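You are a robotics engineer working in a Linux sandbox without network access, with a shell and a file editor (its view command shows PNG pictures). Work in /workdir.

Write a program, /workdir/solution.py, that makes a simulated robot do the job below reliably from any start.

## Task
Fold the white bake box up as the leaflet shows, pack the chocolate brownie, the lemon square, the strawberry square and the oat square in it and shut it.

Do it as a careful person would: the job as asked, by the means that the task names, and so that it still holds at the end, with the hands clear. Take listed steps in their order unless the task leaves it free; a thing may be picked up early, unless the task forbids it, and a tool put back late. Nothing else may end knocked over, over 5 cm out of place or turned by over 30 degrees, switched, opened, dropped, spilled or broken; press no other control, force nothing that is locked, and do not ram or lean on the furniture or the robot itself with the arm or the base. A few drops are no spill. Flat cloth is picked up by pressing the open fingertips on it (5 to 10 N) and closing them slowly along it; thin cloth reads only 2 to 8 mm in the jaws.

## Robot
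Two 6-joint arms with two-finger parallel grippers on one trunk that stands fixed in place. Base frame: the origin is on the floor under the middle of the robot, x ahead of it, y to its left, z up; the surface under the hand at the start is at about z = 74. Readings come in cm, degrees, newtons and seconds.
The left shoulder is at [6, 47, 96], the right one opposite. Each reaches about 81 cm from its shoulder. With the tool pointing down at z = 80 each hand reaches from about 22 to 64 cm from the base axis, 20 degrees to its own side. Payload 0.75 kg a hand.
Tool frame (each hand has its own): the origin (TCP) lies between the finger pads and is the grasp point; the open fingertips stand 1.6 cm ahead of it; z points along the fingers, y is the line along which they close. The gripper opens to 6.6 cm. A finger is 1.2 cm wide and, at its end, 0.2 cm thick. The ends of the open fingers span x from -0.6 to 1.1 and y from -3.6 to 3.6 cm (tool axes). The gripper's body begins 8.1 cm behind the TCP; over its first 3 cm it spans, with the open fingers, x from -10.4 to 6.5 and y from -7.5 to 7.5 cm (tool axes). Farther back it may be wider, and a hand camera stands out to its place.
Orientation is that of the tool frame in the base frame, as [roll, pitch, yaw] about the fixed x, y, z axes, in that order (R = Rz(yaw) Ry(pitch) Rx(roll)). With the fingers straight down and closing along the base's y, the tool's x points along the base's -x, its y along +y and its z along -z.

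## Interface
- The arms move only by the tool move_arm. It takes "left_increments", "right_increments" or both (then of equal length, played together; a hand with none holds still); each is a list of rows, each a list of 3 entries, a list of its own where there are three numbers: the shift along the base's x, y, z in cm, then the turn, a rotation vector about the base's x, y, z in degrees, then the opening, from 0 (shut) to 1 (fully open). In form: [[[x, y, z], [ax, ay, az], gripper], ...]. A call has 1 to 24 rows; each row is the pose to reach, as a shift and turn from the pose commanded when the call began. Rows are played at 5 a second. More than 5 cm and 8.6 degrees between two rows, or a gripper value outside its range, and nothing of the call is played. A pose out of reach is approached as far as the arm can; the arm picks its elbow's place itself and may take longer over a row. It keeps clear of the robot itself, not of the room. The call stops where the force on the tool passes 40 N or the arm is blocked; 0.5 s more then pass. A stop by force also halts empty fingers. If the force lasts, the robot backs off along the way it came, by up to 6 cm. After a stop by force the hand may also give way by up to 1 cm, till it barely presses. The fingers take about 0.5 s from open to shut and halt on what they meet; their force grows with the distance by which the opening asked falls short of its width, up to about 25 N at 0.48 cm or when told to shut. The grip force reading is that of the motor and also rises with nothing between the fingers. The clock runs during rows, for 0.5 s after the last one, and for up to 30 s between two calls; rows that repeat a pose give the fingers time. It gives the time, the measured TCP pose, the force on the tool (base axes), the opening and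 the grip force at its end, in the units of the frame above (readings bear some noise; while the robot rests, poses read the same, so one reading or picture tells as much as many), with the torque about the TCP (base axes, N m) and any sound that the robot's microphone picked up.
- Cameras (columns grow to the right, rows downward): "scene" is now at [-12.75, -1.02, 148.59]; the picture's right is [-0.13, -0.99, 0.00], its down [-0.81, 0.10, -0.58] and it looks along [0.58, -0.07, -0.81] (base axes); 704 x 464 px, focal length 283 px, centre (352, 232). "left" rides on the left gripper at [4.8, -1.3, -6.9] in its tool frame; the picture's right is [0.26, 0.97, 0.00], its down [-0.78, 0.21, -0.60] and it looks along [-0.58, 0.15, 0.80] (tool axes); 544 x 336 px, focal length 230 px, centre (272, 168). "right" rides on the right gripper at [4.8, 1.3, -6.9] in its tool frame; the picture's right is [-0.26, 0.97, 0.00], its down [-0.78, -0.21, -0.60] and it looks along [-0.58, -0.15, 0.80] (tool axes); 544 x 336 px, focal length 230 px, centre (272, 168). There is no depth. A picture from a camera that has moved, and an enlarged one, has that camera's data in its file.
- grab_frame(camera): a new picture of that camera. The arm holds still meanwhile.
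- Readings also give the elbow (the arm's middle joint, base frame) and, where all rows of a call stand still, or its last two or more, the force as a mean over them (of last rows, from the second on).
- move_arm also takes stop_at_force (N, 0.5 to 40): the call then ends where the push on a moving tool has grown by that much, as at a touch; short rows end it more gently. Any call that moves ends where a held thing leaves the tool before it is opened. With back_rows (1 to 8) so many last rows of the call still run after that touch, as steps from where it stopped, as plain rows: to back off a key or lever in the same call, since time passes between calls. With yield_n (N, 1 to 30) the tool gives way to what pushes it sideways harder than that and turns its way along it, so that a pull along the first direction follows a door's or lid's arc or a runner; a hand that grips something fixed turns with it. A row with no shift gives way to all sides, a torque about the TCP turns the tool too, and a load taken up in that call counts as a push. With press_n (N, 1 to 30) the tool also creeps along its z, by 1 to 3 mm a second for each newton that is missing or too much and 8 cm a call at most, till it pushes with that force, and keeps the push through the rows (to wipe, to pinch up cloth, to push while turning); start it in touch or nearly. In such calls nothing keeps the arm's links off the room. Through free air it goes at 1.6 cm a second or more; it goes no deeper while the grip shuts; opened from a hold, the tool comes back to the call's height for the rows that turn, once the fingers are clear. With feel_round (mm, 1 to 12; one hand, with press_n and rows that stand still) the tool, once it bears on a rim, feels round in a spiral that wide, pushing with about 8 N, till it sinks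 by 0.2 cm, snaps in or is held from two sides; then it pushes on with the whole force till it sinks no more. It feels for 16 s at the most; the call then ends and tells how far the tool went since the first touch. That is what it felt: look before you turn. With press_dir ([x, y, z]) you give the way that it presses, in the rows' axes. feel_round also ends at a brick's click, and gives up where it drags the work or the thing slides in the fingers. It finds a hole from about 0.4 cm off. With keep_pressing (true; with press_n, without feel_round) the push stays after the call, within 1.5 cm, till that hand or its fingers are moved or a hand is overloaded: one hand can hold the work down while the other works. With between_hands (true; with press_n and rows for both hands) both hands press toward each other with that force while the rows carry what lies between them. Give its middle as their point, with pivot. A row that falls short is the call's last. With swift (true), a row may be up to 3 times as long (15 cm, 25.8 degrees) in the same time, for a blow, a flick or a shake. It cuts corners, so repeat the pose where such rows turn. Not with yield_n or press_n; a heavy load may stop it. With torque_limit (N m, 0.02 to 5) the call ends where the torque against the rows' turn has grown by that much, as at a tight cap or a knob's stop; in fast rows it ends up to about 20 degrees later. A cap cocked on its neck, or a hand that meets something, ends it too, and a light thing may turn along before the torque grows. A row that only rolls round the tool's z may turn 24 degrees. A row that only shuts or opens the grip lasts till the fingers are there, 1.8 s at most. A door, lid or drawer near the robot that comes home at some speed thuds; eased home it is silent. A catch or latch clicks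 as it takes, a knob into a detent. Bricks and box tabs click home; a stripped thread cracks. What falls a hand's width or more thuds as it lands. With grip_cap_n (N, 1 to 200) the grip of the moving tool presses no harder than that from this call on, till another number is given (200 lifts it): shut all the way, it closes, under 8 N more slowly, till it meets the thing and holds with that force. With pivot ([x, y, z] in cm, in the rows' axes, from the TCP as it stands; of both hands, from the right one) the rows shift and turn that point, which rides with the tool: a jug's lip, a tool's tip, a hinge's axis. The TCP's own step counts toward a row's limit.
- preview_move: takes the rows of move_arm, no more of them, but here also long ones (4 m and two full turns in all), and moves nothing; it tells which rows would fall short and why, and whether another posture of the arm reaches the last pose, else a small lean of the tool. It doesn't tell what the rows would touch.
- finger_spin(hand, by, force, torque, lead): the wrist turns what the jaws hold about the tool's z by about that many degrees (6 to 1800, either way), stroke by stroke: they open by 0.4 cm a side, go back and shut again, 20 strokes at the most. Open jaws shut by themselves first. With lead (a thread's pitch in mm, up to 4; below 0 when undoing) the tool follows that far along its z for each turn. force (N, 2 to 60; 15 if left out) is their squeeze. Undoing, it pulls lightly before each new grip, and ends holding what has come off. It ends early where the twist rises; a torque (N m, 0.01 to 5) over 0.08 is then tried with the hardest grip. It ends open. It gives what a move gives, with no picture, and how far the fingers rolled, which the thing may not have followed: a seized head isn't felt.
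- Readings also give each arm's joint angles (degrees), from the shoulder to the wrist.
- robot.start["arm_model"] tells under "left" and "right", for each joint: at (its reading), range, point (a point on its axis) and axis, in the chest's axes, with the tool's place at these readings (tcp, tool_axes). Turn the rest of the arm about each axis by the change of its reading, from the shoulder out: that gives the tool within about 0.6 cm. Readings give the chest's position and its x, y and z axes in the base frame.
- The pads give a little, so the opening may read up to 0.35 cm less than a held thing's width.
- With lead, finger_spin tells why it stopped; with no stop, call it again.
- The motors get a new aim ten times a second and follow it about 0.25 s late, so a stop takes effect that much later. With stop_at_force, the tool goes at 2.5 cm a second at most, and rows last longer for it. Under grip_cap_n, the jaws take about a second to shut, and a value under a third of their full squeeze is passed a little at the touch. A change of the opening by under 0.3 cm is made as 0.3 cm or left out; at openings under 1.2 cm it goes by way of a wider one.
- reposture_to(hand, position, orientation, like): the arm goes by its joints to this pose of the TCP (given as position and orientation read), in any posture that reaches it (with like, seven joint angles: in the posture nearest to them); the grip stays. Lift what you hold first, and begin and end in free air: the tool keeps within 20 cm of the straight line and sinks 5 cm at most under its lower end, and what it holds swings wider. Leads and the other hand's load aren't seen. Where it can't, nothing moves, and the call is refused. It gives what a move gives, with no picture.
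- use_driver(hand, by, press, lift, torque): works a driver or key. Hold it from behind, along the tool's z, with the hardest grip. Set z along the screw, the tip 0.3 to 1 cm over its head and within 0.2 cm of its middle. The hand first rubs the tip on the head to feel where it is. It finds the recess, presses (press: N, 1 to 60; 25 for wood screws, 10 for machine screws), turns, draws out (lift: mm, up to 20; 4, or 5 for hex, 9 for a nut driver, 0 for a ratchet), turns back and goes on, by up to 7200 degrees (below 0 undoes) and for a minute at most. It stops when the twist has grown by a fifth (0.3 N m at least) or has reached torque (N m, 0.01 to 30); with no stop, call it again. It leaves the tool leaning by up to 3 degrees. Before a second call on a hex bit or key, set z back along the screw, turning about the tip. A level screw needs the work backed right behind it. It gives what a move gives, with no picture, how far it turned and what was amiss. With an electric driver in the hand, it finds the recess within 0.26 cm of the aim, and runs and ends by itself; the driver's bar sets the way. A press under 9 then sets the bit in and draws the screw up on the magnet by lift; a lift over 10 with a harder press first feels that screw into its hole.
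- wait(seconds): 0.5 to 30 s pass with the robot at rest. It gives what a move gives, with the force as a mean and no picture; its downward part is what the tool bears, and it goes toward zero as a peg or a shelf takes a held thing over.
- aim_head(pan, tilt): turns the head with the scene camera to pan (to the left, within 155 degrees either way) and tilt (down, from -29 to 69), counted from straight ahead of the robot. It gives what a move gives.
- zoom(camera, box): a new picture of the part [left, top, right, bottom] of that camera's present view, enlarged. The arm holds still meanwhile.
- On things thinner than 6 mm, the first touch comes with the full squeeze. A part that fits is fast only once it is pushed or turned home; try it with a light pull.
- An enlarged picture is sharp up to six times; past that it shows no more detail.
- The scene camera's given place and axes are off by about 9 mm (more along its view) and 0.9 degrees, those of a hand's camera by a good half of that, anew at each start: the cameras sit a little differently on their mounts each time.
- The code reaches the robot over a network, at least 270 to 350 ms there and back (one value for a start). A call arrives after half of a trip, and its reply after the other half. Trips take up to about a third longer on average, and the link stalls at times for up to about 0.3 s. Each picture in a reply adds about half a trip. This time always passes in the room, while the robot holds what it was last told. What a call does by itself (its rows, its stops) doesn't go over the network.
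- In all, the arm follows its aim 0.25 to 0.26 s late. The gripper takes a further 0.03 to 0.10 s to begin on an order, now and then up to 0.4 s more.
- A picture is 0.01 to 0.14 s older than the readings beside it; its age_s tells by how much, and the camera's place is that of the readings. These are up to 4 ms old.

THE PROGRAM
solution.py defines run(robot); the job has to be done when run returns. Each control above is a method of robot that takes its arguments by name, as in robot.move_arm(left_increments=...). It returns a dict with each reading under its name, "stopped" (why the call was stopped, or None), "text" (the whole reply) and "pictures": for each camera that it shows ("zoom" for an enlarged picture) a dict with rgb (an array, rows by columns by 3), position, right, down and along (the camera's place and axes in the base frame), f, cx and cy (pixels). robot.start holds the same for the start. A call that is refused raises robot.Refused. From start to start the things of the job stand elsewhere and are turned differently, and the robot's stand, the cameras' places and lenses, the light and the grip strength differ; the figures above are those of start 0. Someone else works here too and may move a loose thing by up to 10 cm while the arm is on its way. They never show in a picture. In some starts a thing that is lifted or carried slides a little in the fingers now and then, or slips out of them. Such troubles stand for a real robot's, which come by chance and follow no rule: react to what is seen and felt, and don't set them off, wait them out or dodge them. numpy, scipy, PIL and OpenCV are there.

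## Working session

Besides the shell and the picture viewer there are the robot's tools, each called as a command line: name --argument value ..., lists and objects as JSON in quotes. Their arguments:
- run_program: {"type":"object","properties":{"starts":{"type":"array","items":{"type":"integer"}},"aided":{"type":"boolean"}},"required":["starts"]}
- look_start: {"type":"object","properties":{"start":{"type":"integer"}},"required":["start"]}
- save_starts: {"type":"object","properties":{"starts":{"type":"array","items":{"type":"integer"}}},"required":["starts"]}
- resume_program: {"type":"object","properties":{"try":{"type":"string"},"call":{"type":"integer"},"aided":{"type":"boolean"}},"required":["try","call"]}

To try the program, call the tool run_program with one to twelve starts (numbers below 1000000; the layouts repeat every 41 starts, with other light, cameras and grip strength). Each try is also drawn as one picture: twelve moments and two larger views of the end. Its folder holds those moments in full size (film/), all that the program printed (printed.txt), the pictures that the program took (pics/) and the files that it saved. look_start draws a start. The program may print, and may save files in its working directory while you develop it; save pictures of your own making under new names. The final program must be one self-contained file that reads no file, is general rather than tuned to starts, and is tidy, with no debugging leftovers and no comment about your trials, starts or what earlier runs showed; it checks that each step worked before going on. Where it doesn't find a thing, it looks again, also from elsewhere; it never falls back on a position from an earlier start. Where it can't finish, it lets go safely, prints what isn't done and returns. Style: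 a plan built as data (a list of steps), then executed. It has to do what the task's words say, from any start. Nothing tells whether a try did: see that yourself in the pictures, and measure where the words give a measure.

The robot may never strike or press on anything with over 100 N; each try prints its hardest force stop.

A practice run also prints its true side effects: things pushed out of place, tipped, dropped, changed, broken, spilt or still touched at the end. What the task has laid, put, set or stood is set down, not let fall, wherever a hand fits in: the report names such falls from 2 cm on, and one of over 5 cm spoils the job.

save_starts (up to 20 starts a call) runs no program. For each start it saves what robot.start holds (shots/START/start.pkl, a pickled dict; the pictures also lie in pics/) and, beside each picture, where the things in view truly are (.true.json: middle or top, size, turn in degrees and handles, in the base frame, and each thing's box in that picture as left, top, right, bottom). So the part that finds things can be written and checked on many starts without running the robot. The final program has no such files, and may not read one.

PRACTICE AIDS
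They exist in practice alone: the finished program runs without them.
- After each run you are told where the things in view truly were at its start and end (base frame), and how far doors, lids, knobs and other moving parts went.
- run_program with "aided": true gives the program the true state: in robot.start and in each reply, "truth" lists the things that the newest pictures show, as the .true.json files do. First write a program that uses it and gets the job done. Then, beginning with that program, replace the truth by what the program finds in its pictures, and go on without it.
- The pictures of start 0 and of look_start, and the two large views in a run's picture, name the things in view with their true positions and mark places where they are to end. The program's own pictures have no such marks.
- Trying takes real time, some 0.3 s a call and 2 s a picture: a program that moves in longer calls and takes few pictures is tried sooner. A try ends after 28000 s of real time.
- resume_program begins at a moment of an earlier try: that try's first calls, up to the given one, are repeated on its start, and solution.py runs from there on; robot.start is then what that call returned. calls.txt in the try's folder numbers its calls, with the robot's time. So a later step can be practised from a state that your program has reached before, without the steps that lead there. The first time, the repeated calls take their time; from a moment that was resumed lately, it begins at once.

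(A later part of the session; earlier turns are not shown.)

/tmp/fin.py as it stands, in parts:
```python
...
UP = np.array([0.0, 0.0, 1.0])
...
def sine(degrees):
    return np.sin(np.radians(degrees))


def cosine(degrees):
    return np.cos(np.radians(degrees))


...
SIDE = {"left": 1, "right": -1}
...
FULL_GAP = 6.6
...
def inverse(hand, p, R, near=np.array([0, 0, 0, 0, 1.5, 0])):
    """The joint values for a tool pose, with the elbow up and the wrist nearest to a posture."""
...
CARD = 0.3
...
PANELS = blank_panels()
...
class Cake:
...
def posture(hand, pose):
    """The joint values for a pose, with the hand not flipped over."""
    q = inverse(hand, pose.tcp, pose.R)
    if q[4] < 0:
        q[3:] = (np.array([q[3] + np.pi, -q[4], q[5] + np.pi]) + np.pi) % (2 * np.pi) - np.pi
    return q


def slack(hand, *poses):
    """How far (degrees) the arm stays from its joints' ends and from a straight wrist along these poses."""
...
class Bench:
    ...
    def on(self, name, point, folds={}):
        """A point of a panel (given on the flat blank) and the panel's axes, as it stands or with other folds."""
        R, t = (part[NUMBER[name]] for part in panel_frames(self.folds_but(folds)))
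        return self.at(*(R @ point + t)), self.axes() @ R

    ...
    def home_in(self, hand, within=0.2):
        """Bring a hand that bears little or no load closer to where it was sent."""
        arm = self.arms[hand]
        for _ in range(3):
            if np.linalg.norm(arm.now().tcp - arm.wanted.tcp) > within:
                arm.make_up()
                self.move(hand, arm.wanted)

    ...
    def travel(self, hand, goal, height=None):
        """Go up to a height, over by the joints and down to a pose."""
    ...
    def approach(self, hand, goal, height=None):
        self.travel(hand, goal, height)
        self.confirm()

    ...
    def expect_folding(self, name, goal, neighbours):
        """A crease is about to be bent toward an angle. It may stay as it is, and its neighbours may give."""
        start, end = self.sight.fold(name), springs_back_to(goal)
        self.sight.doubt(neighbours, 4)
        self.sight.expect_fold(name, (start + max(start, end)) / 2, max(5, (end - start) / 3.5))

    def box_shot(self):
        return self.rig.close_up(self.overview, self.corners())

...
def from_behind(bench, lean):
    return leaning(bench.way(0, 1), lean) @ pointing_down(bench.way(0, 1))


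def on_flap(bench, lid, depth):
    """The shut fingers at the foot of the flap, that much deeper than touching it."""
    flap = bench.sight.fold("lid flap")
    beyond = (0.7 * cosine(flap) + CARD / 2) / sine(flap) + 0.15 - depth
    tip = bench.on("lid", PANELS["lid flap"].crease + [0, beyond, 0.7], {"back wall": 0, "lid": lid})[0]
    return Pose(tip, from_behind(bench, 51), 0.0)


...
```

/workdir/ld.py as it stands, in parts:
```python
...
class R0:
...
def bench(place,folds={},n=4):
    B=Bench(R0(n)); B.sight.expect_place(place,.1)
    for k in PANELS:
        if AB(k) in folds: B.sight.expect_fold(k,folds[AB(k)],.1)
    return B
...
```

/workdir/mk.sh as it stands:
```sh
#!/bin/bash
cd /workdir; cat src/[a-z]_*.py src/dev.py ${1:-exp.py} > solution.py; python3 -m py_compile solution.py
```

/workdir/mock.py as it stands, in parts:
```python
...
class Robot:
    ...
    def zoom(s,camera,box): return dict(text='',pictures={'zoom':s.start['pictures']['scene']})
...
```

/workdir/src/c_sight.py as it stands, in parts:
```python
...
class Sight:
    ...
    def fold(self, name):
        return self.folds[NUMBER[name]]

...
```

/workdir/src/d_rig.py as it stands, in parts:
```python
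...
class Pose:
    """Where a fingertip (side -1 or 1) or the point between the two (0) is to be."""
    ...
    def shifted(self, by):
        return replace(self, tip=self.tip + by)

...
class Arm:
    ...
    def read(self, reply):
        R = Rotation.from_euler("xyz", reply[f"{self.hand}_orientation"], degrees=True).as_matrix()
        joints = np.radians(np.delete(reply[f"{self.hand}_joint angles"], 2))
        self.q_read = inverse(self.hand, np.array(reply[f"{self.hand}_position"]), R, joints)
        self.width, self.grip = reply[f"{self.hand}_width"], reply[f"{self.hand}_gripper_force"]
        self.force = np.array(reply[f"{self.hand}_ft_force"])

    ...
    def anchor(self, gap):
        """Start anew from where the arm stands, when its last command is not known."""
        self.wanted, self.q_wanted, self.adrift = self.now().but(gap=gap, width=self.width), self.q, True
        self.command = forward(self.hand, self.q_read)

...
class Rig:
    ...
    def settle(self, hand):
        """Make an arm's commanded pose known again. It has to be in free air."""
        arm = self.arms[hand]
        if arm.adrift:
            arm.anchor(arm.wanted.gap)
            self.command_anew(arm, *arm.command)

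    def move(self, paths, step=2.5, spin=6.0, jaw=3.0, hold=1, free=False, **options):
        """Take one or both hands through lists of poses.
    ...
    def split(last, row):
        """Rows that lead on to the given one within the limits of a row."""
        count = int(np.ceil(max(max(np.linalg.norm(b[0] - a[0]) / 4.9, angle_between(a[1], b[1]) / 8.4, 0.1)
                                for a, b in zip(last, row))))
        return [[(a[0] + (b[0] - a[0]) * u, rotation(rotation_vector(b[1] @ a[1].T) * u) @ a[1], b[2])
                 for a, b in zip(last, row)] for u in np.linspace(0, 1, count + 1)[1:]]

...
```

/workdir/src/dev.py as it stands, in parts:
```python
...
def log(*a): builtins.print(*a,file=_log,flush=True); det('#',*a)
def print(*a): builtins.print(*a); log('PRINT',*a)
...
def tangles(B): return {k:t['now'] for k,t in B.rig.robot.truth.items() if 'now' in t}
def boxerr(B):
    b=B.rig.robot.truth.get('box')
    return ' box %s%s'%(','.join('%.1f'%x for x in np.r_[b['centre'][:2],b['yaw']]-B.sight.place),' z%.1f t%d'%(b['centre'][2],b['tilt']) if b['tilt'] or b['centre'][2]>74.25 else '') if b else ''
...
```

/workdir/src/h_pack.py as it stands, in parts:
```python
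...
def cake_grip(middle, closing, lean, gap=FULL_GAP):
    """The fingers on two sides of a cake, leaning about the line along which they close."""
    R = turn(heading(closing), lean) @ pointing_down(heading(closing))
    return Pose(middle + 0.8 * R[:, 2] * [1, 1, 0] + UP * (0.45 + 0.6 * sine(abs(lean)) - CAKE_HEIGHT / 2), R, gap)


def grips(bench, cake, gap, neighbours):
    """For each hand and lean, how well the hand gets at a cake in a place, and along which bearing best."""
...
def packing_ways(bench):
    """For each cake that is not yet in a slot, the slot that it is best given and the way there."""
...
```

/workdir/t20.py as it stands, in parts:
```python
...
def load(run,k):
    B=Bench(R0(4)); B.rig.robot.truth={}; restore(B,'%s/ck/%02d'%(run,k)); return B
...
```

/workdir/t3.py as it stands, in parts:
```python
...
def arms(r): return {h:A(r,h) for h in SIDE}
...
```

```bash
cd /workdir; cat st.py; ls runs/101_start53/pics | sed -n '/^90/p' | tr '\n' ' '; cat runs/101_start53/pics/909_right.json | cut -c1-600; cat > t.py <<'EOF'
from ld import *
D=pickle.load(open('/workdir/runs/101_start53/ck/20.pkl','rb'))
B=bench((32,4,0))
vars(B).update(D['B']); vars(B.sight).update(D['sight'])
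B.cakes={k:Cake(**c) for k,c in D['cakes'].items()}
for k,c in B.cakes.items(): print(k,c.middle,c.yaw)
for cake,slot,way in packing_ways(B):
    print(cake.middle,way)
    p=cake_grip(cake.middle,way.closing_there,way.lean)
    for h in (7,2.4,0):
        q=p.shifted(UP*h); print(h,np.degrees(posture(way.hand,q)).round(1),slack(way.hand,q))
oat=B.cakes['oat square']
G=grips(B,oat,FULL_GAP,[])
for k,v in G.items():
    if v[0]>-3: print(k,np.round(v,2),np.degrees(posture(k[0],cake_grip(oat.middle,v[1],k[1]))).round(1))
EOF
python3 t.py
```

```text
import re,glob,sys
for d in sorted(glob.glob('runs/'+sys.argv[1])):
    try: L=open(d+'/detail.txt').read().split('\n')
    except: continue
    step=None; cnt={}
    for l in L:
        m=re.match(r'# == (\d+) ',l)
        if m: step=int(m[1]); cnt[step]=0
        elif step is not None and re.match(r'\d+ (take_stand|sweep|fold_ear|roll_front|scoop_lid|raise_back_wall|take_cake|shut_lid|press_lid)',l): 
            if not last: cnt[step]+=1
            last=True
        elif ' see ' in l or 'SEE' in l: last=False
        if step is None: last=False
    print(d[5:],' '.join('%d:%d'%kv for kv in cnt.items() if kv[0]>1))
903_right.json 903_right.png 905_right.json 905_right.png chocolate brownie [ 41.5  -23.42  76.2 ] 16.5
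lemon square [ 49.32 -20.62  76.2 ] 10.0
strawberry square [ 57.22 -19.28  76.2 ] 13.0
oat square [ 65.22 -16.48  76.2 ] 13.0
[ 41.5  -23.42  76.2 ] Way(merit=np.float64(0.7384896859558893), hand='right', lean=1, closing_there=np.float64(286.5), closing_here=np.float64(1.8591771160933153))
7 [  33.8   23.2  101.3   -0.4   54.5 -162.5] 12.548237370401939
2.4 [  33.8   28.5  103.    -0.4   47.5 -162.4] 12.608764107724426
0 [  33.8   31.6  103.3   -0.4   44.1 -162.4] 12.643653288485973
[ 49.32 -20.62  76.2 ] Way(merit=np.float64(0.8809541744572854), hand='right', lean=-1, closing_there=np.float64(280.0), closing_here=np.float64(1.8591771160933153))
7 [  31.3   38.1   74.8    0.4   68.  -158.9] 16.14362998827892
2.4 [  31.3   42.3   76.7    0.4   61.9 -158.9] 16.09668975550019
0 [  31.3   44.8   77.1    0.4   59.  -158.9] 16.072385417313107
[ 57.22 -19.28  76.2 ] Way(merit=np.float64(0.7970424674949917), hand='right', lean=-1, closing_there=np.float64(193.0), closing_here=np.float64(1.8591771160933153))
7 [ 28.3  56.9  39.2   1.   83.7 -74.8] 13.126691020353272
2.4 [ 28.3  59.6  42.6   1.   77.4 -74.9] 10.350040140535862
0 [ 28.3  61.7  43.3   1.   74.7 -74.9] 8.334751296253682
[ 65.22 -16.48  76.2 ] Way(merit=0.8966666666666667, hand='right', lean=-31, closing_there=np.float64(103.0), closing_here=np.float64(91.85917711609332))
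7 [ 29.9  53.   52.  -12.   45.8  23. ] 17.032419170118764
2.4 [ 29.9  56.9  53.4 -13.3  40.6  24.8] 13.09055724713291
0 [ 29.9  59.4  53.3 -14.   38.2  25.7] 10.63342711787377
('right', 12) [ -2.84 283.  ] [  28.3   77.7   11.9   -3.2   78.9 -164.4]
('right', -20) [ -0.54 103.  ] [28.9 70.6 27.3 -6.  62.9 17.7]
('right', 20) [  0.23 283.  ] [  29.    68.2   32.6   -6.2   60.1 -161.8]
('right', -26) [  0.89 103.  ] [29.4 62.9 44.4 -9.6 48.  21.3]
('right', 26) [  1. 283.] [  29.6   61.8   47.2   -9.9   46.4 -158.2]
('right', -31) [  1. 103.] [ 29.9  59.4  53.3 -14.   38.2  25.7]
('right', 31) [  1. 283.] [  30.    58.6   55.4  -14.5   37.  -153.6]
('right', -36) [  1. 103.] [ 30.3  57.   60.3 -20.8  29.6  32.4]
('right', 36) [  0.44 283.  ] [  30.5   56.5   62.   -21.7   28.6 -146.5]
('right', -41) [  0.42 103.  ] [ 30.8  55.5  65.9 -32.1  22.1  43.8]
('right', 41) [ -0.73 283.  ] [  30.9   55.2   67.3  -33.8   21.3 -134.4]cat: runs/101_start53/pics/909_right.json: No such file or directory
```

```bash
cd /workdir; ls runs/101_start53/pics | grep right.json | tail -32 | tr '\n' ' '; cat runs/101_start53/pics/903_right.json | tr -d ' \n' | cut -c1-600; cat > t.py <<'EOF'
from ld import *
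D=pickle.load(open('/workdir/runs/101_start53/ck/20.pkl','rb'))
s=pickle.load(open(sorted(glob.glob('/workdir/runs/101_start53/keep/*_right.pkl'))[0],'rb'))['shot']
for f in sorted(glob.glob('/workdir/runs/101_start53/pics/*_right.json'),key=lambda f:int(f.split('/')[-1].split('_')[0]))[-30:]:
    d=json.load(open(f)); Rc=np.transpose([d['right'],d['down'],d['along']]); R=Rc@s['R'].T; p=np.array(d['position'])-R@s['p']
    print(f.split('/')[-1],p.round(1),np.degrees(inverse('right',p,R)).round(1))
EOF
python3 t.py
```

```text
074_right.json 077_right.json 080_right.json 083_right.json 1001_right.json 1024_right.json 1029_right.json 1052_right.json 1057_right.json 1078_right.json 1083_right.json 1106_right.json 1111_right.json 1134_right.json 1139_right.json 1160_right.json 1165_right.json 1186_right.json 1191_right.json 1212_right.json 1217_right.json 1240_right.json 1245_right.json 870_right.json 872_right.json 903_right.json 905_right.json 933_right.json 937_right.json 970_right.json 975_right.json 996_right.json {"position":[54.18,-19.53,91.71],"right":[-0.0322,-0.9993,-0.0141],"down":[-0.8318,0.0189,0.5549],"along":[-0.5542,0.0297,-0.8319],"f":229.7,"cx":272.0,"cy":168.0,"age_s":0.116}
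080_right.json [37.2  1.8 89.2] [57.4 51.2 40.6  0.2 86.  82.7]
083_right.json [30.8  8.1 88.9] [ 67.7  35.2  76.6  -9.6  37.  163.3]
870_right.json [ 41.7 -22.   84.3] [  35.7   23.2  101.5   -2.    50.5 -162.7]
872_right.json [ 41.9 -22.2  79.7] [  35.4   28.5  103.1   -2.3   43.7 -165.1]
903_right.json [ 49.6 -19.3  84.4] [  32.8   37.7   75.3   -1.1   64.1 -159.7]
905_right.json [ 49.8 -19.2  79.5] [  32.8   42.6   76.5   -1.1   58.2 -159.7]
933_right.json [ 57.5 -17.5  84.1] [ 30.   56.5  40.4  -0.8  79.5 -75.5]
937_right.json [ 57.9 -17.5  79.8] [ 29.8  60.3  41.2  -0.6  74.8 -80.3]
970_right.json [ 65.  -15.1  84.2] [  30.4   63.2   30.1   -7.8   64.4 -163.4]
975_right.json [ 65.6 -14.4  81.8] [  30.7   66.2   29.1   -7.9   60.7 -162.9]
996_right.json [ 64.7 -15.   83.6] [  30.7   64.1   29.3   -8.    65.2 -162.2]
1001_right.json [ 65.8 -14.4  82.4] [  30.5   66.    28.6   -7.6   60.9 -162.8]
1024_right.json [ 64.9 -14.9  84.4] [  30.6   63.7   28.8   -7.5   65.4 -163.3]
1029_right.json [ 65.7 -14.4  81.8] [  30.6   66.4   28.8   -7.9   60.5 -162.6]
1052_right.json [ 65.4 -14.6  86.1] [  30.7   63.3   26.6   -7.7   65.8 -162.9]
1057_right.json [ 65.9 -14.4  83.4] [  30.6   65.8   27.1   -7.9   62.5 -162.5]
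1078_right.json [ 65.  -15.1  83.6] [  30.5   64.7   28.2   -7.8   65.3 -163.1]
1083_right.json [ 66.3 -14.1  84.6] [  30.6   65.3   26.2   -7.8   62.1 -162.6]
1106_right.json [ 65.  -15.   84.4] [  30.7   62.8   30.5   -8.2   64.  -161.7]
1111_right.json [ 65.8 -14.4  82.9] [  30.6   65.9   27.9   -7.7   61.5 -163. ]
1134_right.json [ 65.2 -14.6  85. ] [  30.8   64.    27.2   -7.9   65.6 -162.3]
1139_right.json [ 65.7 -14.5  82.5] [  30.6   66.    28.2   -8.1   61.8 -162.5]
1160_right.json [ 64.7 -14.8  83.8] [  30.9   63.6   29.9   -8.1   64.5 -161.6]
1165_right.json [ 65.7 -14.6  81.8] [  30.5   66.3   29.    -7.9   60.5 -162.7]
1186_right.json [ 64.7 -14.9  84. ] [  30.8   62.8   31.2   -7.9   64.  -162.3]
1191_right.json [ 65.  -14.8  79.6] [  30.6   66.9   31.4   -7.8   59.5 -162.6]
1212_right.json [ 64.8 -15.   83.7] [  30.7   63.6   30.1   -7.8   64.2 -162.6]
1217_right.json [ 65.9 -14.3  82.8] [  30.7   65.8   28.1   -8.    61.  -162.7]
1240_right.json [ 64.8 -14.9  84.7] [  30.8   62.9   29.6   -7.9   65.2 -162.5]
1245_right.json [ 65.7 -14.6  81.6] [  30.5   66.2   29.4   -8.1   60.4 -162.3]
```

```bash
cd /workdir; cat > t.py <<'EOF'
from ld import *
st=R0().start
for j in st['arm_model']['right']['joints'] if 'joints' in st['arm_model']['right'] else st['arm_model']['right'].items(): print(str(j)[:150])
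import re
rows=[]
for run in sorted(glob.glob('/workdir/runs/10[01]_*'))+sorted(glob.glob('/workdir/runs/09[89]_*')):
    for h in ('left','right'):
        ks=sorted(glob.glob(run+'/keep/*_%s.pkl'%h))
        if not ks: continue
        s=pickle.load(open(ks[0],'rb'))['shot']
        for f in glob.glob(run+'/pics/*_%s.json'%h):
            d=json.load(open(f)); Rc=np.transpose([d['right'],d['down'],d['along']]); R=Rc@s['R'].T; p=np.array(d['position'])-R@s['p']
            q=np.degrees(inverse(h,p,R))
            if (q[2]<45 or q[1]>60) and int(f.split('/')[-1].split('_')[0])>200 and 'start53' not in run: rows.append((run[14:],f.split('/')[-1],p.round(1),q.round(0)))
for r in sorted(rows,key=lambda r:r[:2]): print(*r)
EOF
python3 t.py; python3 st.py '10[01]_*' | cut -c1-200
```

```text
('at', [24.2, 2.41, 0.0, 104.75, 0.06, 73.43, 24.05])
('range', [[-175.0, 175.0], [-104.0, 70.0], [0.0, 0.0], [2.0, 178.0], [-175.0, 175.0], [-105.0, 126.0], [-175.0, 175.0]])
('point', [[6.0, -47.0, -4.8], [6.0, -47.0, 0.0], [6.0, -47.0, 0.0], [12.58, -44.04, 29.72], [30.01, -36.21, 23.82], [38.72, -32.29, 20.87], [38.62, -
('axis', [[0.0, 0.0, 1.0], [-0.41, 0.9121, 0.0], [0.0, 0.0, 0.0], [-0.41, 0.9121, 0.0], [0.8715, 0.3917, -0.295], [-0.4097, 0.9122, 0.001], [-0.0097, 
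('slides', [False, False, False, False, False, False, False])
('tcp', [38.54, -32.36, 0.9])
('tool_axes', [[-1.0, -0.0015, 0.0089], [-0.0015, 1.0, -0.0032], [-0.0089, -0.0032, -1.0]])
098_start1 869_left.json [38.1 -9.7 84.2] [ 67.  57.  45. -27.  59.  56.]
098_start1 871_left.json [38.  -9.7 79.8] [ 68.  61.  47. -29.  55.  60.]
098_start1 906_left.json [40.2 -1.6 83.2] [  55.   62.   32.   -1.   86. -149.]
098_start1 910_left.json [40.4 -1.5 79.5] [  55.   63.   37.   -1.   79. -149.]
098_start14 977_left.json [ 42.2 -12.2  79.1] [ 62.  62.  49. -24.  34.  34.]
098_start16 1161_right.json [54.6 -1.6 84.8] [45. 64. 27. -8. 69. 23.]
098_start16 1166_right.json [54.5 -1.6 80.8] [45. 65. 34. -8. 61. 23.]
098_start16 1227_left.json [39.5 -9.1 83.6] [59. 58. 40.  1. 61. -7.]
098_start16 1231_left.json [39.3 -9.2 79.7] [59. 61. 43.  2. 55. -9.]
098_start16 1248_left.json [39.2 -9.1 82.3] [59. 59. 42.  2. 59. -9.]
100_start1 876_left.json [38.  -9.4 84.1] [  66.   59.   39.  -22.   65. -129.]
100_start1 880_left.json [38.  -9.6 79.7] [  66.   63.   41.  -23.   60. -127.]
100_start1 908_left.json [40.7 -1.9 84.1] [ 51.  55.  44.  10.  74. -65.]
100_start14 932_left.json [ 42.2 -12.4  79.1] [ 62.  62.  48. -24.  35.  34.]
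100_start16 933_right.json [54.5 -1.8 83.8] [45. 64. 29. -8. 67. 23.]
100_start16 937_right.json [54.4 -1.7 80.1] [45. 65. 33. -8. 62. 23.]
100_start16 992_left.json [39.4 -9.3 84.4] [59. 58. 40.  1. 61. -7.]
100_start16 994_left.json [39.3 -9.  79.9] [59. 60. 45.  1. 54. -6.]
100_start9 1003_right.json [ 63.7 -20.7  84.9] [ 20.  55.  45.  18.  64. 135.]
100_start9 1101_left.json [42.7 -7.  83.6] [ 59.  57.  44. -13.  58.  31.]
100_start9 1106_left.json [42.7 -7.2 79.5] [ 59.  61.  45. -14.  54.  33.]
100_start1 2:3 3:3 4:2 5:1 6:2 7:2 8:2 9:2 10:4 11:4 12:1 13:1 14:1 15:4 16:4 17:3 18:1 19:1 20:4 21:1 22:1
100_start10 2:3 3:2 4:2 5:2 6:2 7:2 8:2 9:2 10:5 11:3 12:1 13:1 14:1 15:4 16:4 17:4 18:1 19:1 20:8 21:1 22:0
100_start11 2:3 3:8 4:2 5:6
100_start13 2:3 3:2 4:2 5:1 6:2 7:2 8:2 9:2 10:6 11:3 12:1 13:1 14:3 15:4 16:5 17:4 18:4 19:5
100_start14 2:3 3:3 4:2 5:1 6:2 7:2 8:2 9:2 10:5 11:4 12:1 13:1 14:2 15:4 16:6 17:3 18:1 19:2 20:4 21:1 22:1
100_start15 2:5 3:9 4:2 5:1 6:2 7:2 8:2 9:2 10:7 11:4 12:1 13:1 14:1 15:5 16:6 17:6 18:1 19:1 20:4 21:1 22:0
100_start16 2:4 3:4 4:2 5:1 6:2 7:2 8:2 9:2 10:6 11:3 12:1 13:1 14:1 15:6 16:6 17:3 18:1 19:1 20:4 21:1 22:0
100_start17 2:3 3:3 4:2 5:1 6:2 7:2 8:2 9:2 10:7 11:4 12:1 13:1 14:1 15:4 16:5 17:3 18:1 19:1 20:0
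100_start19 2:3 3:2 4:2 5:2 6:2 7:2 8:2 9:2 10:5 11:3 12:1 13:1 14:1 15:5 16:4 17:4 18:1 19:1 20:4 21:1 22:0
100_start6 2:3 3:2 4:2 5:2 6:2 7:2 8:2 9:2 10:9 11:4 12:1 13:1 14:2 15:4 16:4 17:5 18:1 19:3 20:4 21:1 22:0
100_start7 2:4 3:3 4:2 5:1 6:2 7:2 8:2 9:2 10:6 11:4 12:1 13:1 14:1 15:4 16:5 17:4 18:1 19:1 20:4 21:1 22:0
100_start9 2:5 3:4 4:2 5:1 6:2 7:2 8:2 9:2 10:8 11:4 12:1 13:1 14:1 15:4 16:6 17:4 18:1 19:1 20:4 21:1 22:0
101_start11 2:3 3:3 4:2 5:2 6:2 7:2 8:2 9:2 10:6 11:3 12:1 13:1 14:1 15:4 16:5 17:4 18:1 19:1 20:4 21:1 22:1
101_start13 2:3 3:3 4:2 5:1 6:2 7:2 8:2 9:2 10:4 11:4 12:1 13:1 14:1 15:4 16:5 17:3 18:3 19:1 20:4 21:1 22:1
101_start17 2:3 3:3 4:2 5:1 6:2 7:2 8:2 9:2 10:6 11:4 12:1 13:1 14:1 15:4 16:5 17:5 18:1 19:1 20:4 21:1 22:1
101_start43 2:3 3:3 4:2 5:2 6:2 7:2 8:2 9:2 10:5 11:3 12:1 13:1 14:1 15:4 16:4 17:3 18:1 19:1 20:4 21:1 22:1
101_start46 2:3 3:2 4:2 5:2 6:2 7:2 8:2 9:2 10:5 11:5 12:1 13:1 14:1 15:4 16:4 17:3 18:1 19:1 20:4 21:1 22:1
101_start49 2:3 3:2 4:2 5:1 6:2 7:2 8:2 9:2 10:5 11:3 12:1 13:1 14:1 15:4 16:4 17:2 18:5
101_start53 2:4 3:2 4:2 5:2 6:3 7:2 8:2 9:2 10:6 11:3 12:1 13:1 14:1 15:4 16:4 17:4 18:1 19:1 20:14
101_start59 2:3 3:3 4:2 5:1 6:2 7:2 8:2 9:2 10:6 11:3 12:1 13:1 14:1 15:4 16:5 17:3 18:1 19:1 20:4 21:1 22:1
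```

```bash
cd /workdir; for r in 100_start13 101_start13 101_start11; do echo "-- $r"; sed -n '/== 18/,/== 19/p' runs/$r/detail.txt | grep "scoop\|see\|home_in" | cut -c1-150; done; cat > exp.py <<'EOF'
RESUME=('101_start49',18); STOP=19
_restore=restore
def restore(B,path):
    _restore(B,path); B.holding=None
    for a in B.arms.values(): a.read(B.rig.robot.start); a.anchor(6.6)
    for h in SIDE: B.rig.settle(h)
def scoop_lid(bench, attempt):
    if attempt>1: raise SystemExit
    start = max(0.0, bench.sight.fold("lid")); depth=(0.65,1.3)[attempt]
    before = on_flap(bench, start, -3.2)
    bench.approach("left", before.shifted(UP * 5))
    bench.expect_folding("lid", 100, ["back wall", "lid flap"])
    bench.move("left", before, hold=2)
    bench.home_in("left", 0.3)
    for lid in (*np.linspace(start, 100, 11), *range(90, 39, -10)):
        bench.move("left", on_flap(bench, lid, depth), step=1.5)
        if lid<45: bench.box_shot()
        T=tangles(bench); log('   arc',round(lid),T.get('lid'),T.get('lid flap'),T.get('back wall'))
    bench.move("left", on_flap(bench, 36, -2.5), step=1.5)
EOF
./mk.sh
```

```text
-- 100_start13
#   785 see 0.97 at 33.2,4.9,3 box 0.2,-0.4,-0.8
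#   794 see 0.98 at 32.1,4.1,2 box 0.2,-0.4,-0.9
802 scoop_lid L -0.4,33.8,1.0 e -0.3,-0.1,0.1 w0.00 g2 F-1,1,3 box 0.2,-0.4,-0.9 
803 home_in L 0.0,34.0,0.8 e 0.0,0.1,-0.1 w0.00 g3 F-1,0,2 box 0.2,-0.4,-0.9 
805 scoop_lid L -0.2,28.9,12.3 e -0.2,-0.1,0.1 w0.00 g3 F-1,-0,-3 box 0.2,-0.4,-0.9 
#   807 see 0.98  box 0.1,-0.4,-0.9 lfe=86(91) rfe=87(91)
810 scoop_lid L -0.3,33.8,1.5 e -0.3,-0.1,0.1 w0.00 g2 F-1,-1,3 box 0.1,-0.4,-0.9 
811 home_in L -0.0,33.9,1.3 e -0.0,0.0,-0.0 w0.00 g2 F-2,0,3 box 0.1,-0.4,-0.9 
813 scoop_lid L -0.2,29.0,12.1 e -0.2,-0.1,-0.1 w0.00 g2 F-0,-0,-4 box 0.1,-0.4,-0.9 
#   815 see 0.98  box 0.1,-0.4,-0.9 lfe=86(91) rfe=87(91)
818 scoop_lid L -0.3,33.8,1.3 e -0.3,-0.1,-0.0 w0.03 g0 F-2,-1,2 box 0.1,-0.4,-0.9 
819 home_in L -0.0,33.9,1.3 e 0.0,-0.0,-0.0 w0.03 g0 F-3,-1,1 box 0.1,-0.4,-0.9 
821 scoop_lid L -0.3,29.0,12.2 e -0.3,-0.1,0.0 w0.03 g0 F0,-0,-3 box 0.1,-0.4,-0.9 
#   823 see 0.98  box 0.1,-0.4,-0.9 lid=2 lfe=86(91) rfe=87(91)
826 scoop_lid L -0.3,33.7,1.4 e -0.3,-0.1,-0.0 w0.00 g17 F-2,-0,2 box 0.1,-0.4,-0.9 
827 home_in L 0.0,33.9,1.5 e 0.0,0.0,0.1 w0.00 g16 F-1,0,-1 box 0.1,-0.4,-0.9 
829 scoop_lid L -0.2,29.1,12.2 e -0.2,-0.0,-0.0 w0.00 g16 F0,-1,-4 box 0.2,-0.4,-0.9 lid=40
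#   831 see 0.98  box 0.2,-0.4,-0.8 lid=41 lf=57 lfe=86(91) rfe=87(91)
-- 101_start13
#   720 see 0.98 at 32.7,4.8,4 box 0.2,-0.4,-1.0
#   729 see 0.98 at 31.5,4.1,2 box 0.2,-0.4,-1.1
737 scoop_lid L -0.2,33.8,1.0 e -0.2,-0.2,0.1 w0.00 g3 F-1,0,2 box 0.2,-0.4,-1.1 
739 scoop_lid L -0.0,29.1,12.3 e -0.0,0.0,0.1 w0.00 g3 F-0,-2,-3 box 0.2,-0.4,-1.1 lfe=91 rfe=91
#   741 see 0.98  box 0.1,-0.4,-1.0 wt=83(79) lfe=87(91) rfe=87(90)
744 scoop_lid L -0.3,33.8,1.4 e -0.3,-0.1,0.1 w0.00 g4 F-2,-1,3 box 0.1,-0.4,-1.0 
745 home_in L 0.1,34.0,1.3 e 0.1,0.0,-0.0 w0.00 g4 F-3,-1,3 box 0.1,-0.4,-1.0 
747 scoop_lid L -0.2,29.0,12.3 e -0.2,-0.0,0.0 w0.00 g4 F-1,-1,-4 box 0.1,-0.4,-1.0 lfe=90
#   749 see 0.99  box 0.1,-0.4,-1.0 wt=83(79) lid=2 lfe=87(90) rfe=87(90)
752 scoop_lid L -0.2,33.8,1.5 e -0.2,-0.1,0.1 w0.00 g8 F-1,-0,2 box 0.1,-0.4,-1.0 
754 scoop_lid L -0.1,29.0,12.3 e -0.1,-0.1,0.0 w0.00 g8 F-0,-0,-3 box 0.2,-0.4,-1.0 lfe=91 rfe=91 lid=40
#   756 see 0.98  box 0.2,-0.4,-1.0 wt=83(79) lid=41 lfe=87(91) rfe=87(91)
-- 101_start11
#   763 see 0.99 at 32.3,4.3,3 box -0.3,-0.1,-1.1
#   772 see 0.99 at 31.6,3.9,3 box -0.3,-0.1,-0.5
780 scoop_lid L -0.1,33.9,1.0 e -0.1,-0.1,0.1 w0.00 g25 F-2,-1,3 box -0.3,-0.1,-0.5 
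782 scoop_lid L -0.1,29.0,12.3 e -0.1,-0.1,0.1 w0.00 g24 F-0,-1,-4 box -0.2,-0.1,-0.5 lid=39
#   784 see 0.98  box -0.2,-0.1,-0.4 wt=84(79) lid=40 lf=56 lfe=86(91) rfe=86(91)
```

resume_program --try "101_start49" --call 649 --aided true

```text
start 49: the program ran to its end; ended at 1711 s after 54 calls; force stops 0; side effects: bake box roll is still touched; picture: runs/102_start49/film.png
truly, at the start (base frame, cm): white bake box middle [40.4, 20.9, 74.1], turned -14.0 degrees; chocolate brownie middle [62.3, -30.2, 76.2], turned 37.0 degrees; white bake box inside top [40.4, 21.1, 74.3], turned -14.0 degrees; lemon square middle [57.0, -23.9, 76.2], turned 30.0 degrees; strawberry square middle [53.0, -16.6, 76.2], turned 36.0 degrees; oat square middle [47.8, -10.3, 76.2], turned 32.0 degrees; white bake box front wall middle [37.8, 10.1, 74.1], turned to -0.0 degrees (shut 90.0, open 0.0); white bake box wall top middle [37.1, 7.4, 74.1], turned to -0.0 degrees (shut 90.0, open 0.0); white bake box inner wall middle [36.5, 4.7, 74.1], turned to 0.0 degrees (shut 90.0, open 0.0); white bake box left front ear middle [27.4, 12.5, 74.1], turned to -0.0 degrees (shut 90.0, open 0.0); white bake box right front ear middle [48.1, 7.5, 74.1], turned to -0.0 degrees (shut 90.0, open 0.0); white bake box left side middle [30.1, 23.4, 74.1], turned to 0.0 degrees (shut 90.0, open 0.0); white bake box right side middle [50.7, 18.4, 74.1], turned to 0.0 degrees (shut 90.0, open 0.0); white bake box back wall middle [43.0, 31.7, 74.1], turned to -0.0 degrees (shut 90.0, open 0.0); white bake box left back ear middle [32.7, 34.2, 74.1], turned to 0.0 degrees (shut 90.0, open 0.0); white bake box right back ear middle [53.3, 29.2, 74.1], turned to 0.0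 degrees (shut 90.0, open 0.0)
truly, at the end (base frame, cm): white bake box middle [32.0, 3.7, 74.2], turned 2.0 degrees; chocolate brownie middle [62.3, -30.2, 76.2], turned 37.0 degrees; white bake box inside top [32.0, 3.9, 74.3], turned 2.0 degrees; lemon square middle [57.0, -23.9, 76.2], turned 30.0 degrees; strawberry square middle [53.0, -16.6, 76.2], turned 36.0 degrees; oat square middle [47.8, -10.3, 76.2], turned 32.0 degrees; white bake box wall top middle [32.3, -4.5, 79.1], turned to 82.2 degrees (shut 90.0, open 0.0); white bake box front wall middle [32.3, -4.9, 76.6], turned to 90.5 degrees (shut 90.0, open 0.0); white bake box inner wall middle [32.3, -4.2, 76.7], turned to 96.9 degrees (shut 90.0, open 0.0); white bake box left front ear middle [27.0, -4.7, 76.7], turned to 90.8 degrees (shut 90.0, open 0.0); white bake box right front ear middle [37.6, -4.4, 76.7], turned to 90.8 degrees (shut 90.0, open 0.0); white bake box left side middle [23.8, 3.5, 76.6], turned to 88.9 degrees (shut 90.0, open 0.0); white bake box right side middle [40.2, 4.0, 76.6], turned to 88.9 degrees (shut 90.0, open 0.0); white bake box left back ear middle [26.3, 11.8, 76.7], turned to 91.7 degrees (shut 90.0, open 0.0); white bake box right back ear middle [37.2, 12.1, 76.7], turned to 91.7 degrees (shut 90.0, open 0.0); white bake box back wall middle [31.7, 14.9, 74.2], turned to -0.0 degrees (shut 90.0, open 0.0)
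truly, parts that move: white bake box front wall turns from 90 (shut) to 0 (open) degrees: -0 at the start, -4.6 to 91 on the way, 90.5 at the end; white bake box wall top turns from 90 (shut) to 0 (open) degrees: -0 at the start, -0.2 to 83.5 on the way, 82.2 at the end; white bake box inner wall turns from 90 (shut) to 0 (open) degrees: 0 at the start, 0 to 149.2 on the way, 96.9 at the end; white bake box left front ear turns from 90 (shut) to 0 (open) degrees: -0 at the start, -13 to 158 on the way, 90.8 at the end; white bake box right front ear turns from 90 (shut) to 0 (open) degrees: -0 at the start, -14.9 to 160.9 on the way, 90.8 at the end; white bake box left side turns from 90 (shut) to 0 (open) degrees: 0 at the start, 0 to 142.5 on the way, 88.9 at the end; white bake box right side turns from 90 (shut) to 0 (open) degrees: 0 at the start, 0 to 143.8 on the way, 88.9 at the end; white bake box back wall turns from 90 (shut) to 0 (open) degrees: -0 at the start, -1.5 to 1.1 on the way, -0 at the end
```

```bash
cd /workdir; grep "arc\|scoop\|see" runs/102_start49/detail.txt | cut -c1-130 | awk '/scoop/{printf "%s | ", $0; next}{print}' | sed 's/box [-0-9.,]*//; s/w0.00 g[0-9]*//'
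```

```text
#   660 see 0.98 at 32.3,4.3,3  fw=89 wt=84 iw=98 lf=51 ls=89 lfe=86(90?) lbe=91 llw=96 rs=89 rfe=87(90?) rbe=91 r
#   669 see 0.98 at 31.5,3.9,2 
677 scoop_lid L -0.1,33.9,0.9 e -0.1,-0.2,0.1  F-2,-1,3   | 678 scoop_lid L 0.0,30.4,0.9 e 0.0,0.2,0.1 w0.00 g0 F1,8,-2 box 0.5,-0.1,-0.2 lfe=91 rfe=91 lf=69 | #    arc 0 0.0 68.7 -0.0
680 scoop_lid L 0.1,30.0,3.8 e 0.1,0.2,0.0  F4,7,-4  lf=74 lid=6 | #    arc 10 5.8 74.9 -0.0
682 scoop_lid L 0.1,29.2,6.5 e 0.1,0.3,0.0  F1,7,-1  lf=78 lid=12 | #    arc 20 12.2 78.4 -0.0
684 scoop_lid L 0.0,27.7,9.1 e 0.0,0.1,0.1  F4,3,-2  lf=51 lid=21 | #    arc 30 20.7 51.0 -0.0
686 scoop_lid L 0.0,25.9,11.5 e 0.0,0.0,0.1  F-0,3,-1  lf=50 lid=35 | #    arc 40 34.9 49.9 -0.0
688 scoop_lid L -0.0,23.8,13.4 e -0.0,0.0,0.1  F-1,4,-0  lid=47 | #    arc 50 47.0 49.9 -0.0
689 scoop_lid L -0.0,21.4,14.9 e -0.0,0.1,0.1  F0,2,-1  lid=58 | #    arc 60 58.1 49.9 -0.0
690 scoop_lid L -0.0,18.7,16.0 e -0.0,-0.0,-0.0  F-0,2,-2  lid=69 | #    arc 70 69.2 49.9 -0.0
691 scoop_lid L -0.1,15.8,16.6 e -0.1,-0.0,0.0  F-3,3,2  lid=79 | #    arc 80 78.9 49.9 -0.0
692 scoop_lid L -0.0,12.9,16.7 e -0.0,-0.0,0.0  F-3,3,2  lid=89 | #    arc 90 88.9 49.9 -0.0
693 scoop_lid L 0.0,10.1,16.5 e 0.0,-0.0,0.1  F-2,4,3  lid=97 | #    arc 100 97.4 49.9 -0.0
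694 scoop_lid L -0.1,12.9,16.6 e -0.1,-0.1,-0.1  F3,-1,-3  lid=88 | #    arc 90 88.2 49.9 -0.0
695 scoop_lid L 0.0,15.8,16.6 e 0.0,-0.0,-0.0  F3,-2,-2  lid=78 | #    arc 80 77.9 49.9 -0.0
696 scoop_lid L -0.0,18.6,15.9 e -0.0,-0.1,-0.1  F3,-1,-2  lid=69 | #    arc 70 69.1 49.9 -0.0
697 scoop_lid L -0.0,21.2,14.9 e -0.0,-0.1,0.1  F1,0,2  lid=60 | #    arc 60 60.1 49.9 -0.0
698 scoop_lid L -0.1,23.7,13.3 e -0.1,-0.1,0.0  F1,-1,2  lid=52 | #    arc 50 52.0 49.9 -0.0
699 scoop_lid L -0.0,25.8,11.4 e -0.0,-0.0,0.1  F1,-1,2  lid=43 | #    arc 40 42.9 49.9 -0.0
701 scoop_lid L -0.1,29.1,12.3 e -0.1,-0.1,-0.0  F-1,-1,-3  lid=42 | #   703 see 0.98  box 0.4,-0.1,0.1 lid=43 lfe=86(91) rfe=87(91)
```

```bash
cd /workdir; ls runs/102_start49/pics/*.png | tail -14 | xargs -n1 basename | tr '\n' ' '; python3 - <<'EOF'
import cv2,glob,numpy as np
fs=sorted(glob.glob('runs/102_start49/pics/*zoom.png'))[-9:-3]
print(fs)
ims=[cv2.imread(f)[40:340,0:450] for f in fs]
cv2.imwrite('/tmp/m.png',np.vstack([np.hstack(ims[:3]),np.hstack(ims[3:6])]))
EOF
```

```text
711_zoom.png 716_zoom.png 723_zoom.png 726_zoom.png 732_zoom.png 735_zoom.png 739_zoom.png 742_zoom.png 744_zoom.png 746_zoom.png 748_zoom.png 750_zoom.png 763_zoom.png 766_zoom.png ['runs/102_start49/pics/735_zoom.png', 'runs/102_start49/pics/739_zoom.png', 'runs/102_start49/pics/742_zoom.png', 'runs/102_start49/pics/744_zoom.png', 'runs/102_start49/pics/746_zoom.png', 'runs/102_start49/pics/748_zoom.png']
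```

View /tmp/m.png

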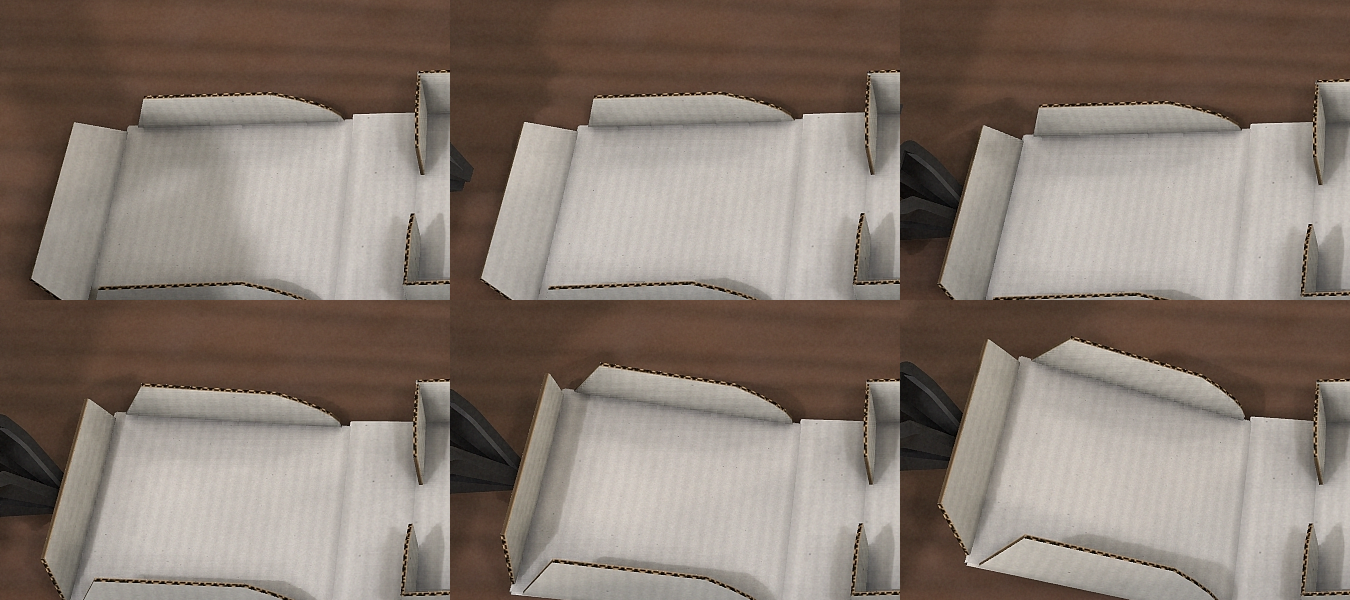

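```bash
cd /workdir; cat > exp49.py.txt <<'EOF'
RESUME=('101_start49',18); STOP=19
_restore=restore
def restore(B,path):
    _restore(B,path); B.holding=None
    for a in B.arms.values(): a.read(B.rig.robot.start); a.anchor(6.6)
    for h in SIDE: B.rig.settle(h)
EOF
cat exp49.py.txt > exp.py; cat >> exp.py <<'EOF'
def scoop_lid(bench, attempt):
    for name,pause,dy,dz,depth in [('old',0,0,0,.65),('old',0,-.4,0,.65),('pause',1,0,.5,.65),('pause',1,.6,0,.65),('pause',1,-.5,0,.65),('pause',1,-.5,.4,.65),('pause',1,0,0,.65),('old',0,0,0,.65)]:
        P=lambda lid,d: on_flap(bench,lid,d).shifted(bench.way(0,dy)+UP*dz)
        before=P(0,-3.2)
        bench.travel("left", before.shifted(UP * 5))
        bench.move("left", before, hold=2)
        bench.home_in("left", 0.3)
        if pause:
            bench.move("left", P(0,depth), step=1, hold=2)
            bench.move("left", P(10,depth),P(20,depth), step=0.6)
        else: bench.move("left", P(0,depth),P(10,depth),P(20,depth), step=1.5)
        bench.box_shot(); T=tangles(bench); log('  ',name,dy,dz,depth,'lid',T.get('lid'),'flap',T.get('lid flap'),'F',bench.arms['left'].force)
        bench.move("left", P(10,depth),P(0,depth),P(0,-3.2), step=1)
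        bench.box_shot(); T=tangles(bench); log('       back',T.get('lid'),T.get('lid flap'))
    raise SystemExit
EOF
./mk.sh
```

```text
(no output)
```

resume_program --try "101_start49" --call 649 --aided true

```text
start 49: the program ran to its end; ended at 1746 s after 69 calls; force stops 0; side effects: bake box roll is still touched; picture: runs/103_start49/film.png
truly, at the start (base frame, cm): white bake box middle [40.4, 20.9, 74.1], turned -14.0 degrees; chocolate brownie middle [62.3, -30.2, 76.2], turned 37.0 degrees; white bake box inside top [40.4, 21.1, 74.3], turned -14.0 degrees; lemon square middle [57.0, -23.9, 76.2], turned 30.0 degrees; strawberry square middle [53.0, -16.6, 76.2], turned 36.0 degrees; oat square middle [47.8, -10.3, 76.2], turned 32.0 degrees; white bake box front wall middle [37.8, 10.1, 74.1], turned to -0.0 degrees (shut 90.0, open 0.0); white bake box wall top middle [37.1, 7.4, 74.1], turned to -0.0 degrees (shut 90.0, open 0.0); white bake box inner wall middle [36.5, 4.7, 74.1], turned to 0.0 degrees (shut 90.0, open 0.0); white bake box left front ear middle [27.4, 12.5, 74.1], turned to -0.0 degrees (shut 90.0, open 0.0); white bake box right front ear middle [48.1, 7.5, 74.1], turned to -0.0 degrees (shut 90.0, open 0.0); white bake box left side middle [30.1, 23.4, 74.1], turned to 0.0 degrees (shut 90.0, open 0.0); white bake box right side middle [50.7, 18.4, 74.1], turned to 0.0 degrees (shut 90.0, open 0.0); white bake box back wall middle [43.0, 31.7, 74.1], turned to -0.0 degrees (shut 90.0, open 0.0); white bake box left back ear middle [32.7, 34.2, 74.1], turned to 0.0 degrees (shut 90.0, open 0.0); white bake box right back ear middle [53.3, 29.2, 74.1], turned to 0.0 degrees (shut 90.0, open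 0.0)
truly, at the end (base frame, cm): white bake box middle [32.8, 4.0, 74.1], turned 1.0 degrees; chocolate brownie middle [62.3, -30.2, 76.2], turned 37.0 degrees; white bake box inside top [32.8, 4.1, 74.3], turned 1.0 degrees; lemon square middle [57.0, -23.9, 76.2], turned 30.0 degrees; strawberry square middle [53.0, -16.6, 76.2], turned 36.0 degrees; oat square middle [47.8, -10.3, 76.2], turned 32.0 degrees; white bake box wall top middle [33.0, -4.3, 79.1], turned to 82.3 degrees (shut 90.0, open 0.0); white bake box front wall middle [33.0, -4.7, 76.6], turned to 90.5 degrees (shut 90.0, open 0.0); white bake box inner wall middle [33.0, -4.0, 76.7], turned to 96.8 degrees (shut 90.0, open 0.0); white bake box lid flap middle [32.0, 35.1, 76.1], turned to 49.7 degrees (shut 90.0, open 0.0); white bake box left side middle [24.6, 3.8, 76.6], turned to 88.9 degrees (shut 90.0, open 0.0); white bake box right side middle [41.0, 4.2, 76.6], turned to 88.9 degrees (shut 90.0, open 0.0); white bake box lid middle [32.2, 25.7, 74.4], turned to 1.5 degrees (shut 90.0, open 0.0); white bake box left lid wing middle [24.7, 25.8, 76.3], turned to 94.4 degrees (shut 90.0, open 0.0); white bake box right lid wing middle [39.8, 26.1, 76.3], turned to 94.7 degrees (shut 90.0, open 0.0); white bake box left back ear middle [27.1, 12.1, 76.7], turned to 90.8 degrees (shut 90.0, open 0.0)
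truly, parts that move: white bake box front wall turns from 90 (shut) to 0 (open) degrees: -0 at the start, -0 to 90.6 on the way, 90.5 at the end; white bake box wall top turns from 90 (shut) to 0 (open) degrees: -0 at the start, -0 to 82.3 on the way, 82.3 at the end; white bake box inner wall turns from 90 (shut) to 0 (open) degrees: 0 at the start, 0 to 96.9 on the way, 96.8 at the end; white bake box left front ear turns from 90 (shut) to 0 (open) degrees: -0 at the start, -0 to -0 on the way, -0 at the end; white bake box right front ear turns from 90 (shut) to 0 (open) degrees: -0 at the start, -0 to -0 on the way, -0 at the end; white bake box left side turns from 90 (shut) to 0 (open) degrees: 0 at the start, 0 to 88.9 on the way, 88.9 at the end; white bake box right side turns from 90 (shut) to 0 (open) degrees: 0 at the start, 0 to 88.9 on the way, 88.9 at the end; white bake box back wall turns from 90 (shut) to 0 (open) degrees: -0 at the start, -0.1 to -0 on the way, -0 at the end
```

```bash
cd /workdir; tail -n 19 $(ls -d runs/1*_start49 | tail -1)/log.txt | cut -c1-120
```

```text
  660 see 0.98 at 32.1,4.3,3 box 0.4,-0.1,-0.5 fw=89 wt=84 iw=98 lf=50 ls=89 lfe=86(90?) lbe=91 llw=96 rs=89 rfe=87(90?)
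   old 0 0 0.65 lid 10.7 flap 84.7 F [ 1.4  6.2 -2. ]
       back 0.0 49.7
   old -0.4 0 0.65 lid 13.4 flap 90.0 F [ 2.2  7.8 -1.3]
       back -0.0 49.7
   pause 0 0.5 0.65 lid 9.9 flap 77.0 F [ 2.   4.1 -3.5]
       back -0.0 49.7
   pause 0.6 0 0.65 lid 8.2 flap 60.7 F [ 1.7  2.8 -3.8]
       back 0.0 49.7
   pause -0.5 0 0.65 lid 15.3 flap 85.5 F [ 1.6  9.6 -1.8]
       back 1.0 49.7
   pause -0.5 0.4 0.65 lid 14.8 flap 85.9 F [ 1.3  7.  -1.9]
       back 1.5 49.7
   pause 0 0 0.65 lid 12.4 flap 53.8 F [ 1.2  5.2 -2.2]
       back 1.4 49.7
   old 0 0 0.65 lid 13.2 flap 65.3 F [ 0.8  6.1 -2.4]
       back 1.5 49.7
== stop 18 call 718
end call 718 t174
```

```bash
cd /workdir; cat exp49.py.txt > exp.py; cat >> exp.py <<'EOF'
def on_flap2(bench, lid, depth, h, lean):
    flap = bench.sight.fold("lid flap")
    beyond = (h * cosine(flap) + CARD / 2) / sine(flap) + 0.15 - depth
    tip = bench.on("lid", PANELS["lid flap"].crease + [0, beyond, h], {"back wall": 0, "lid": lid})[0]
    return Pose(tip, from_behind(bench, lean), 0.0)
def scoop_lid(bench, attempt):
    for h,lean,dy,dz,depth in [(.15,48,0,0,.65),(.15,48,.5,0,.65),(.15,48,-.5,0,.65),(.15,48,0,.35,.65),(.15,48,.5,.35,.65),(.15,48,0,-.35,.65),(.15,51,0,0,.65),(.15,45,0,0,.65),(.15,48,-.5,.35,.65)]:
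        P=lambda lid,d: on_flap2(bench,lid,d,h,lean).shifted(bench.way(0,dy)+UP*dz)
        before=P(0,-3.2).shifted(UP*.6)
        bench.travel("left", before.shifted(UP * 5))
        bench.move("left", before, hold=2)
        bench.home_in("left", 0.3)
        bench.move("left", P(0,-1.5), P(0,depth), step=.7, hold=2)
        T=tangles(bench); F0=bench.arms['left'].force; f0=T.get('lid flap')
        bench.move("left", P(10,depth),P(20,depth), step=0.6)
        bench.box_shot(); T=tangles(bench); log('  ',h,lean,dy,dz,depth,'F0',F0,f0,'lid',T.get('lid'),'flap',T.get('lid flap'),'F',bench.arms['left'].force,boxerr(bench))
        bench.move("left", P(10,depth),P(2,depth),P(2,-3.2), step=1)
        bench.box_shot(); T=tangles(bench); log('       back',T.get('lid'),T.get('lid flap'))
    raise SystemExit
EOF
./mk.sh
```

```text
(no output)
```

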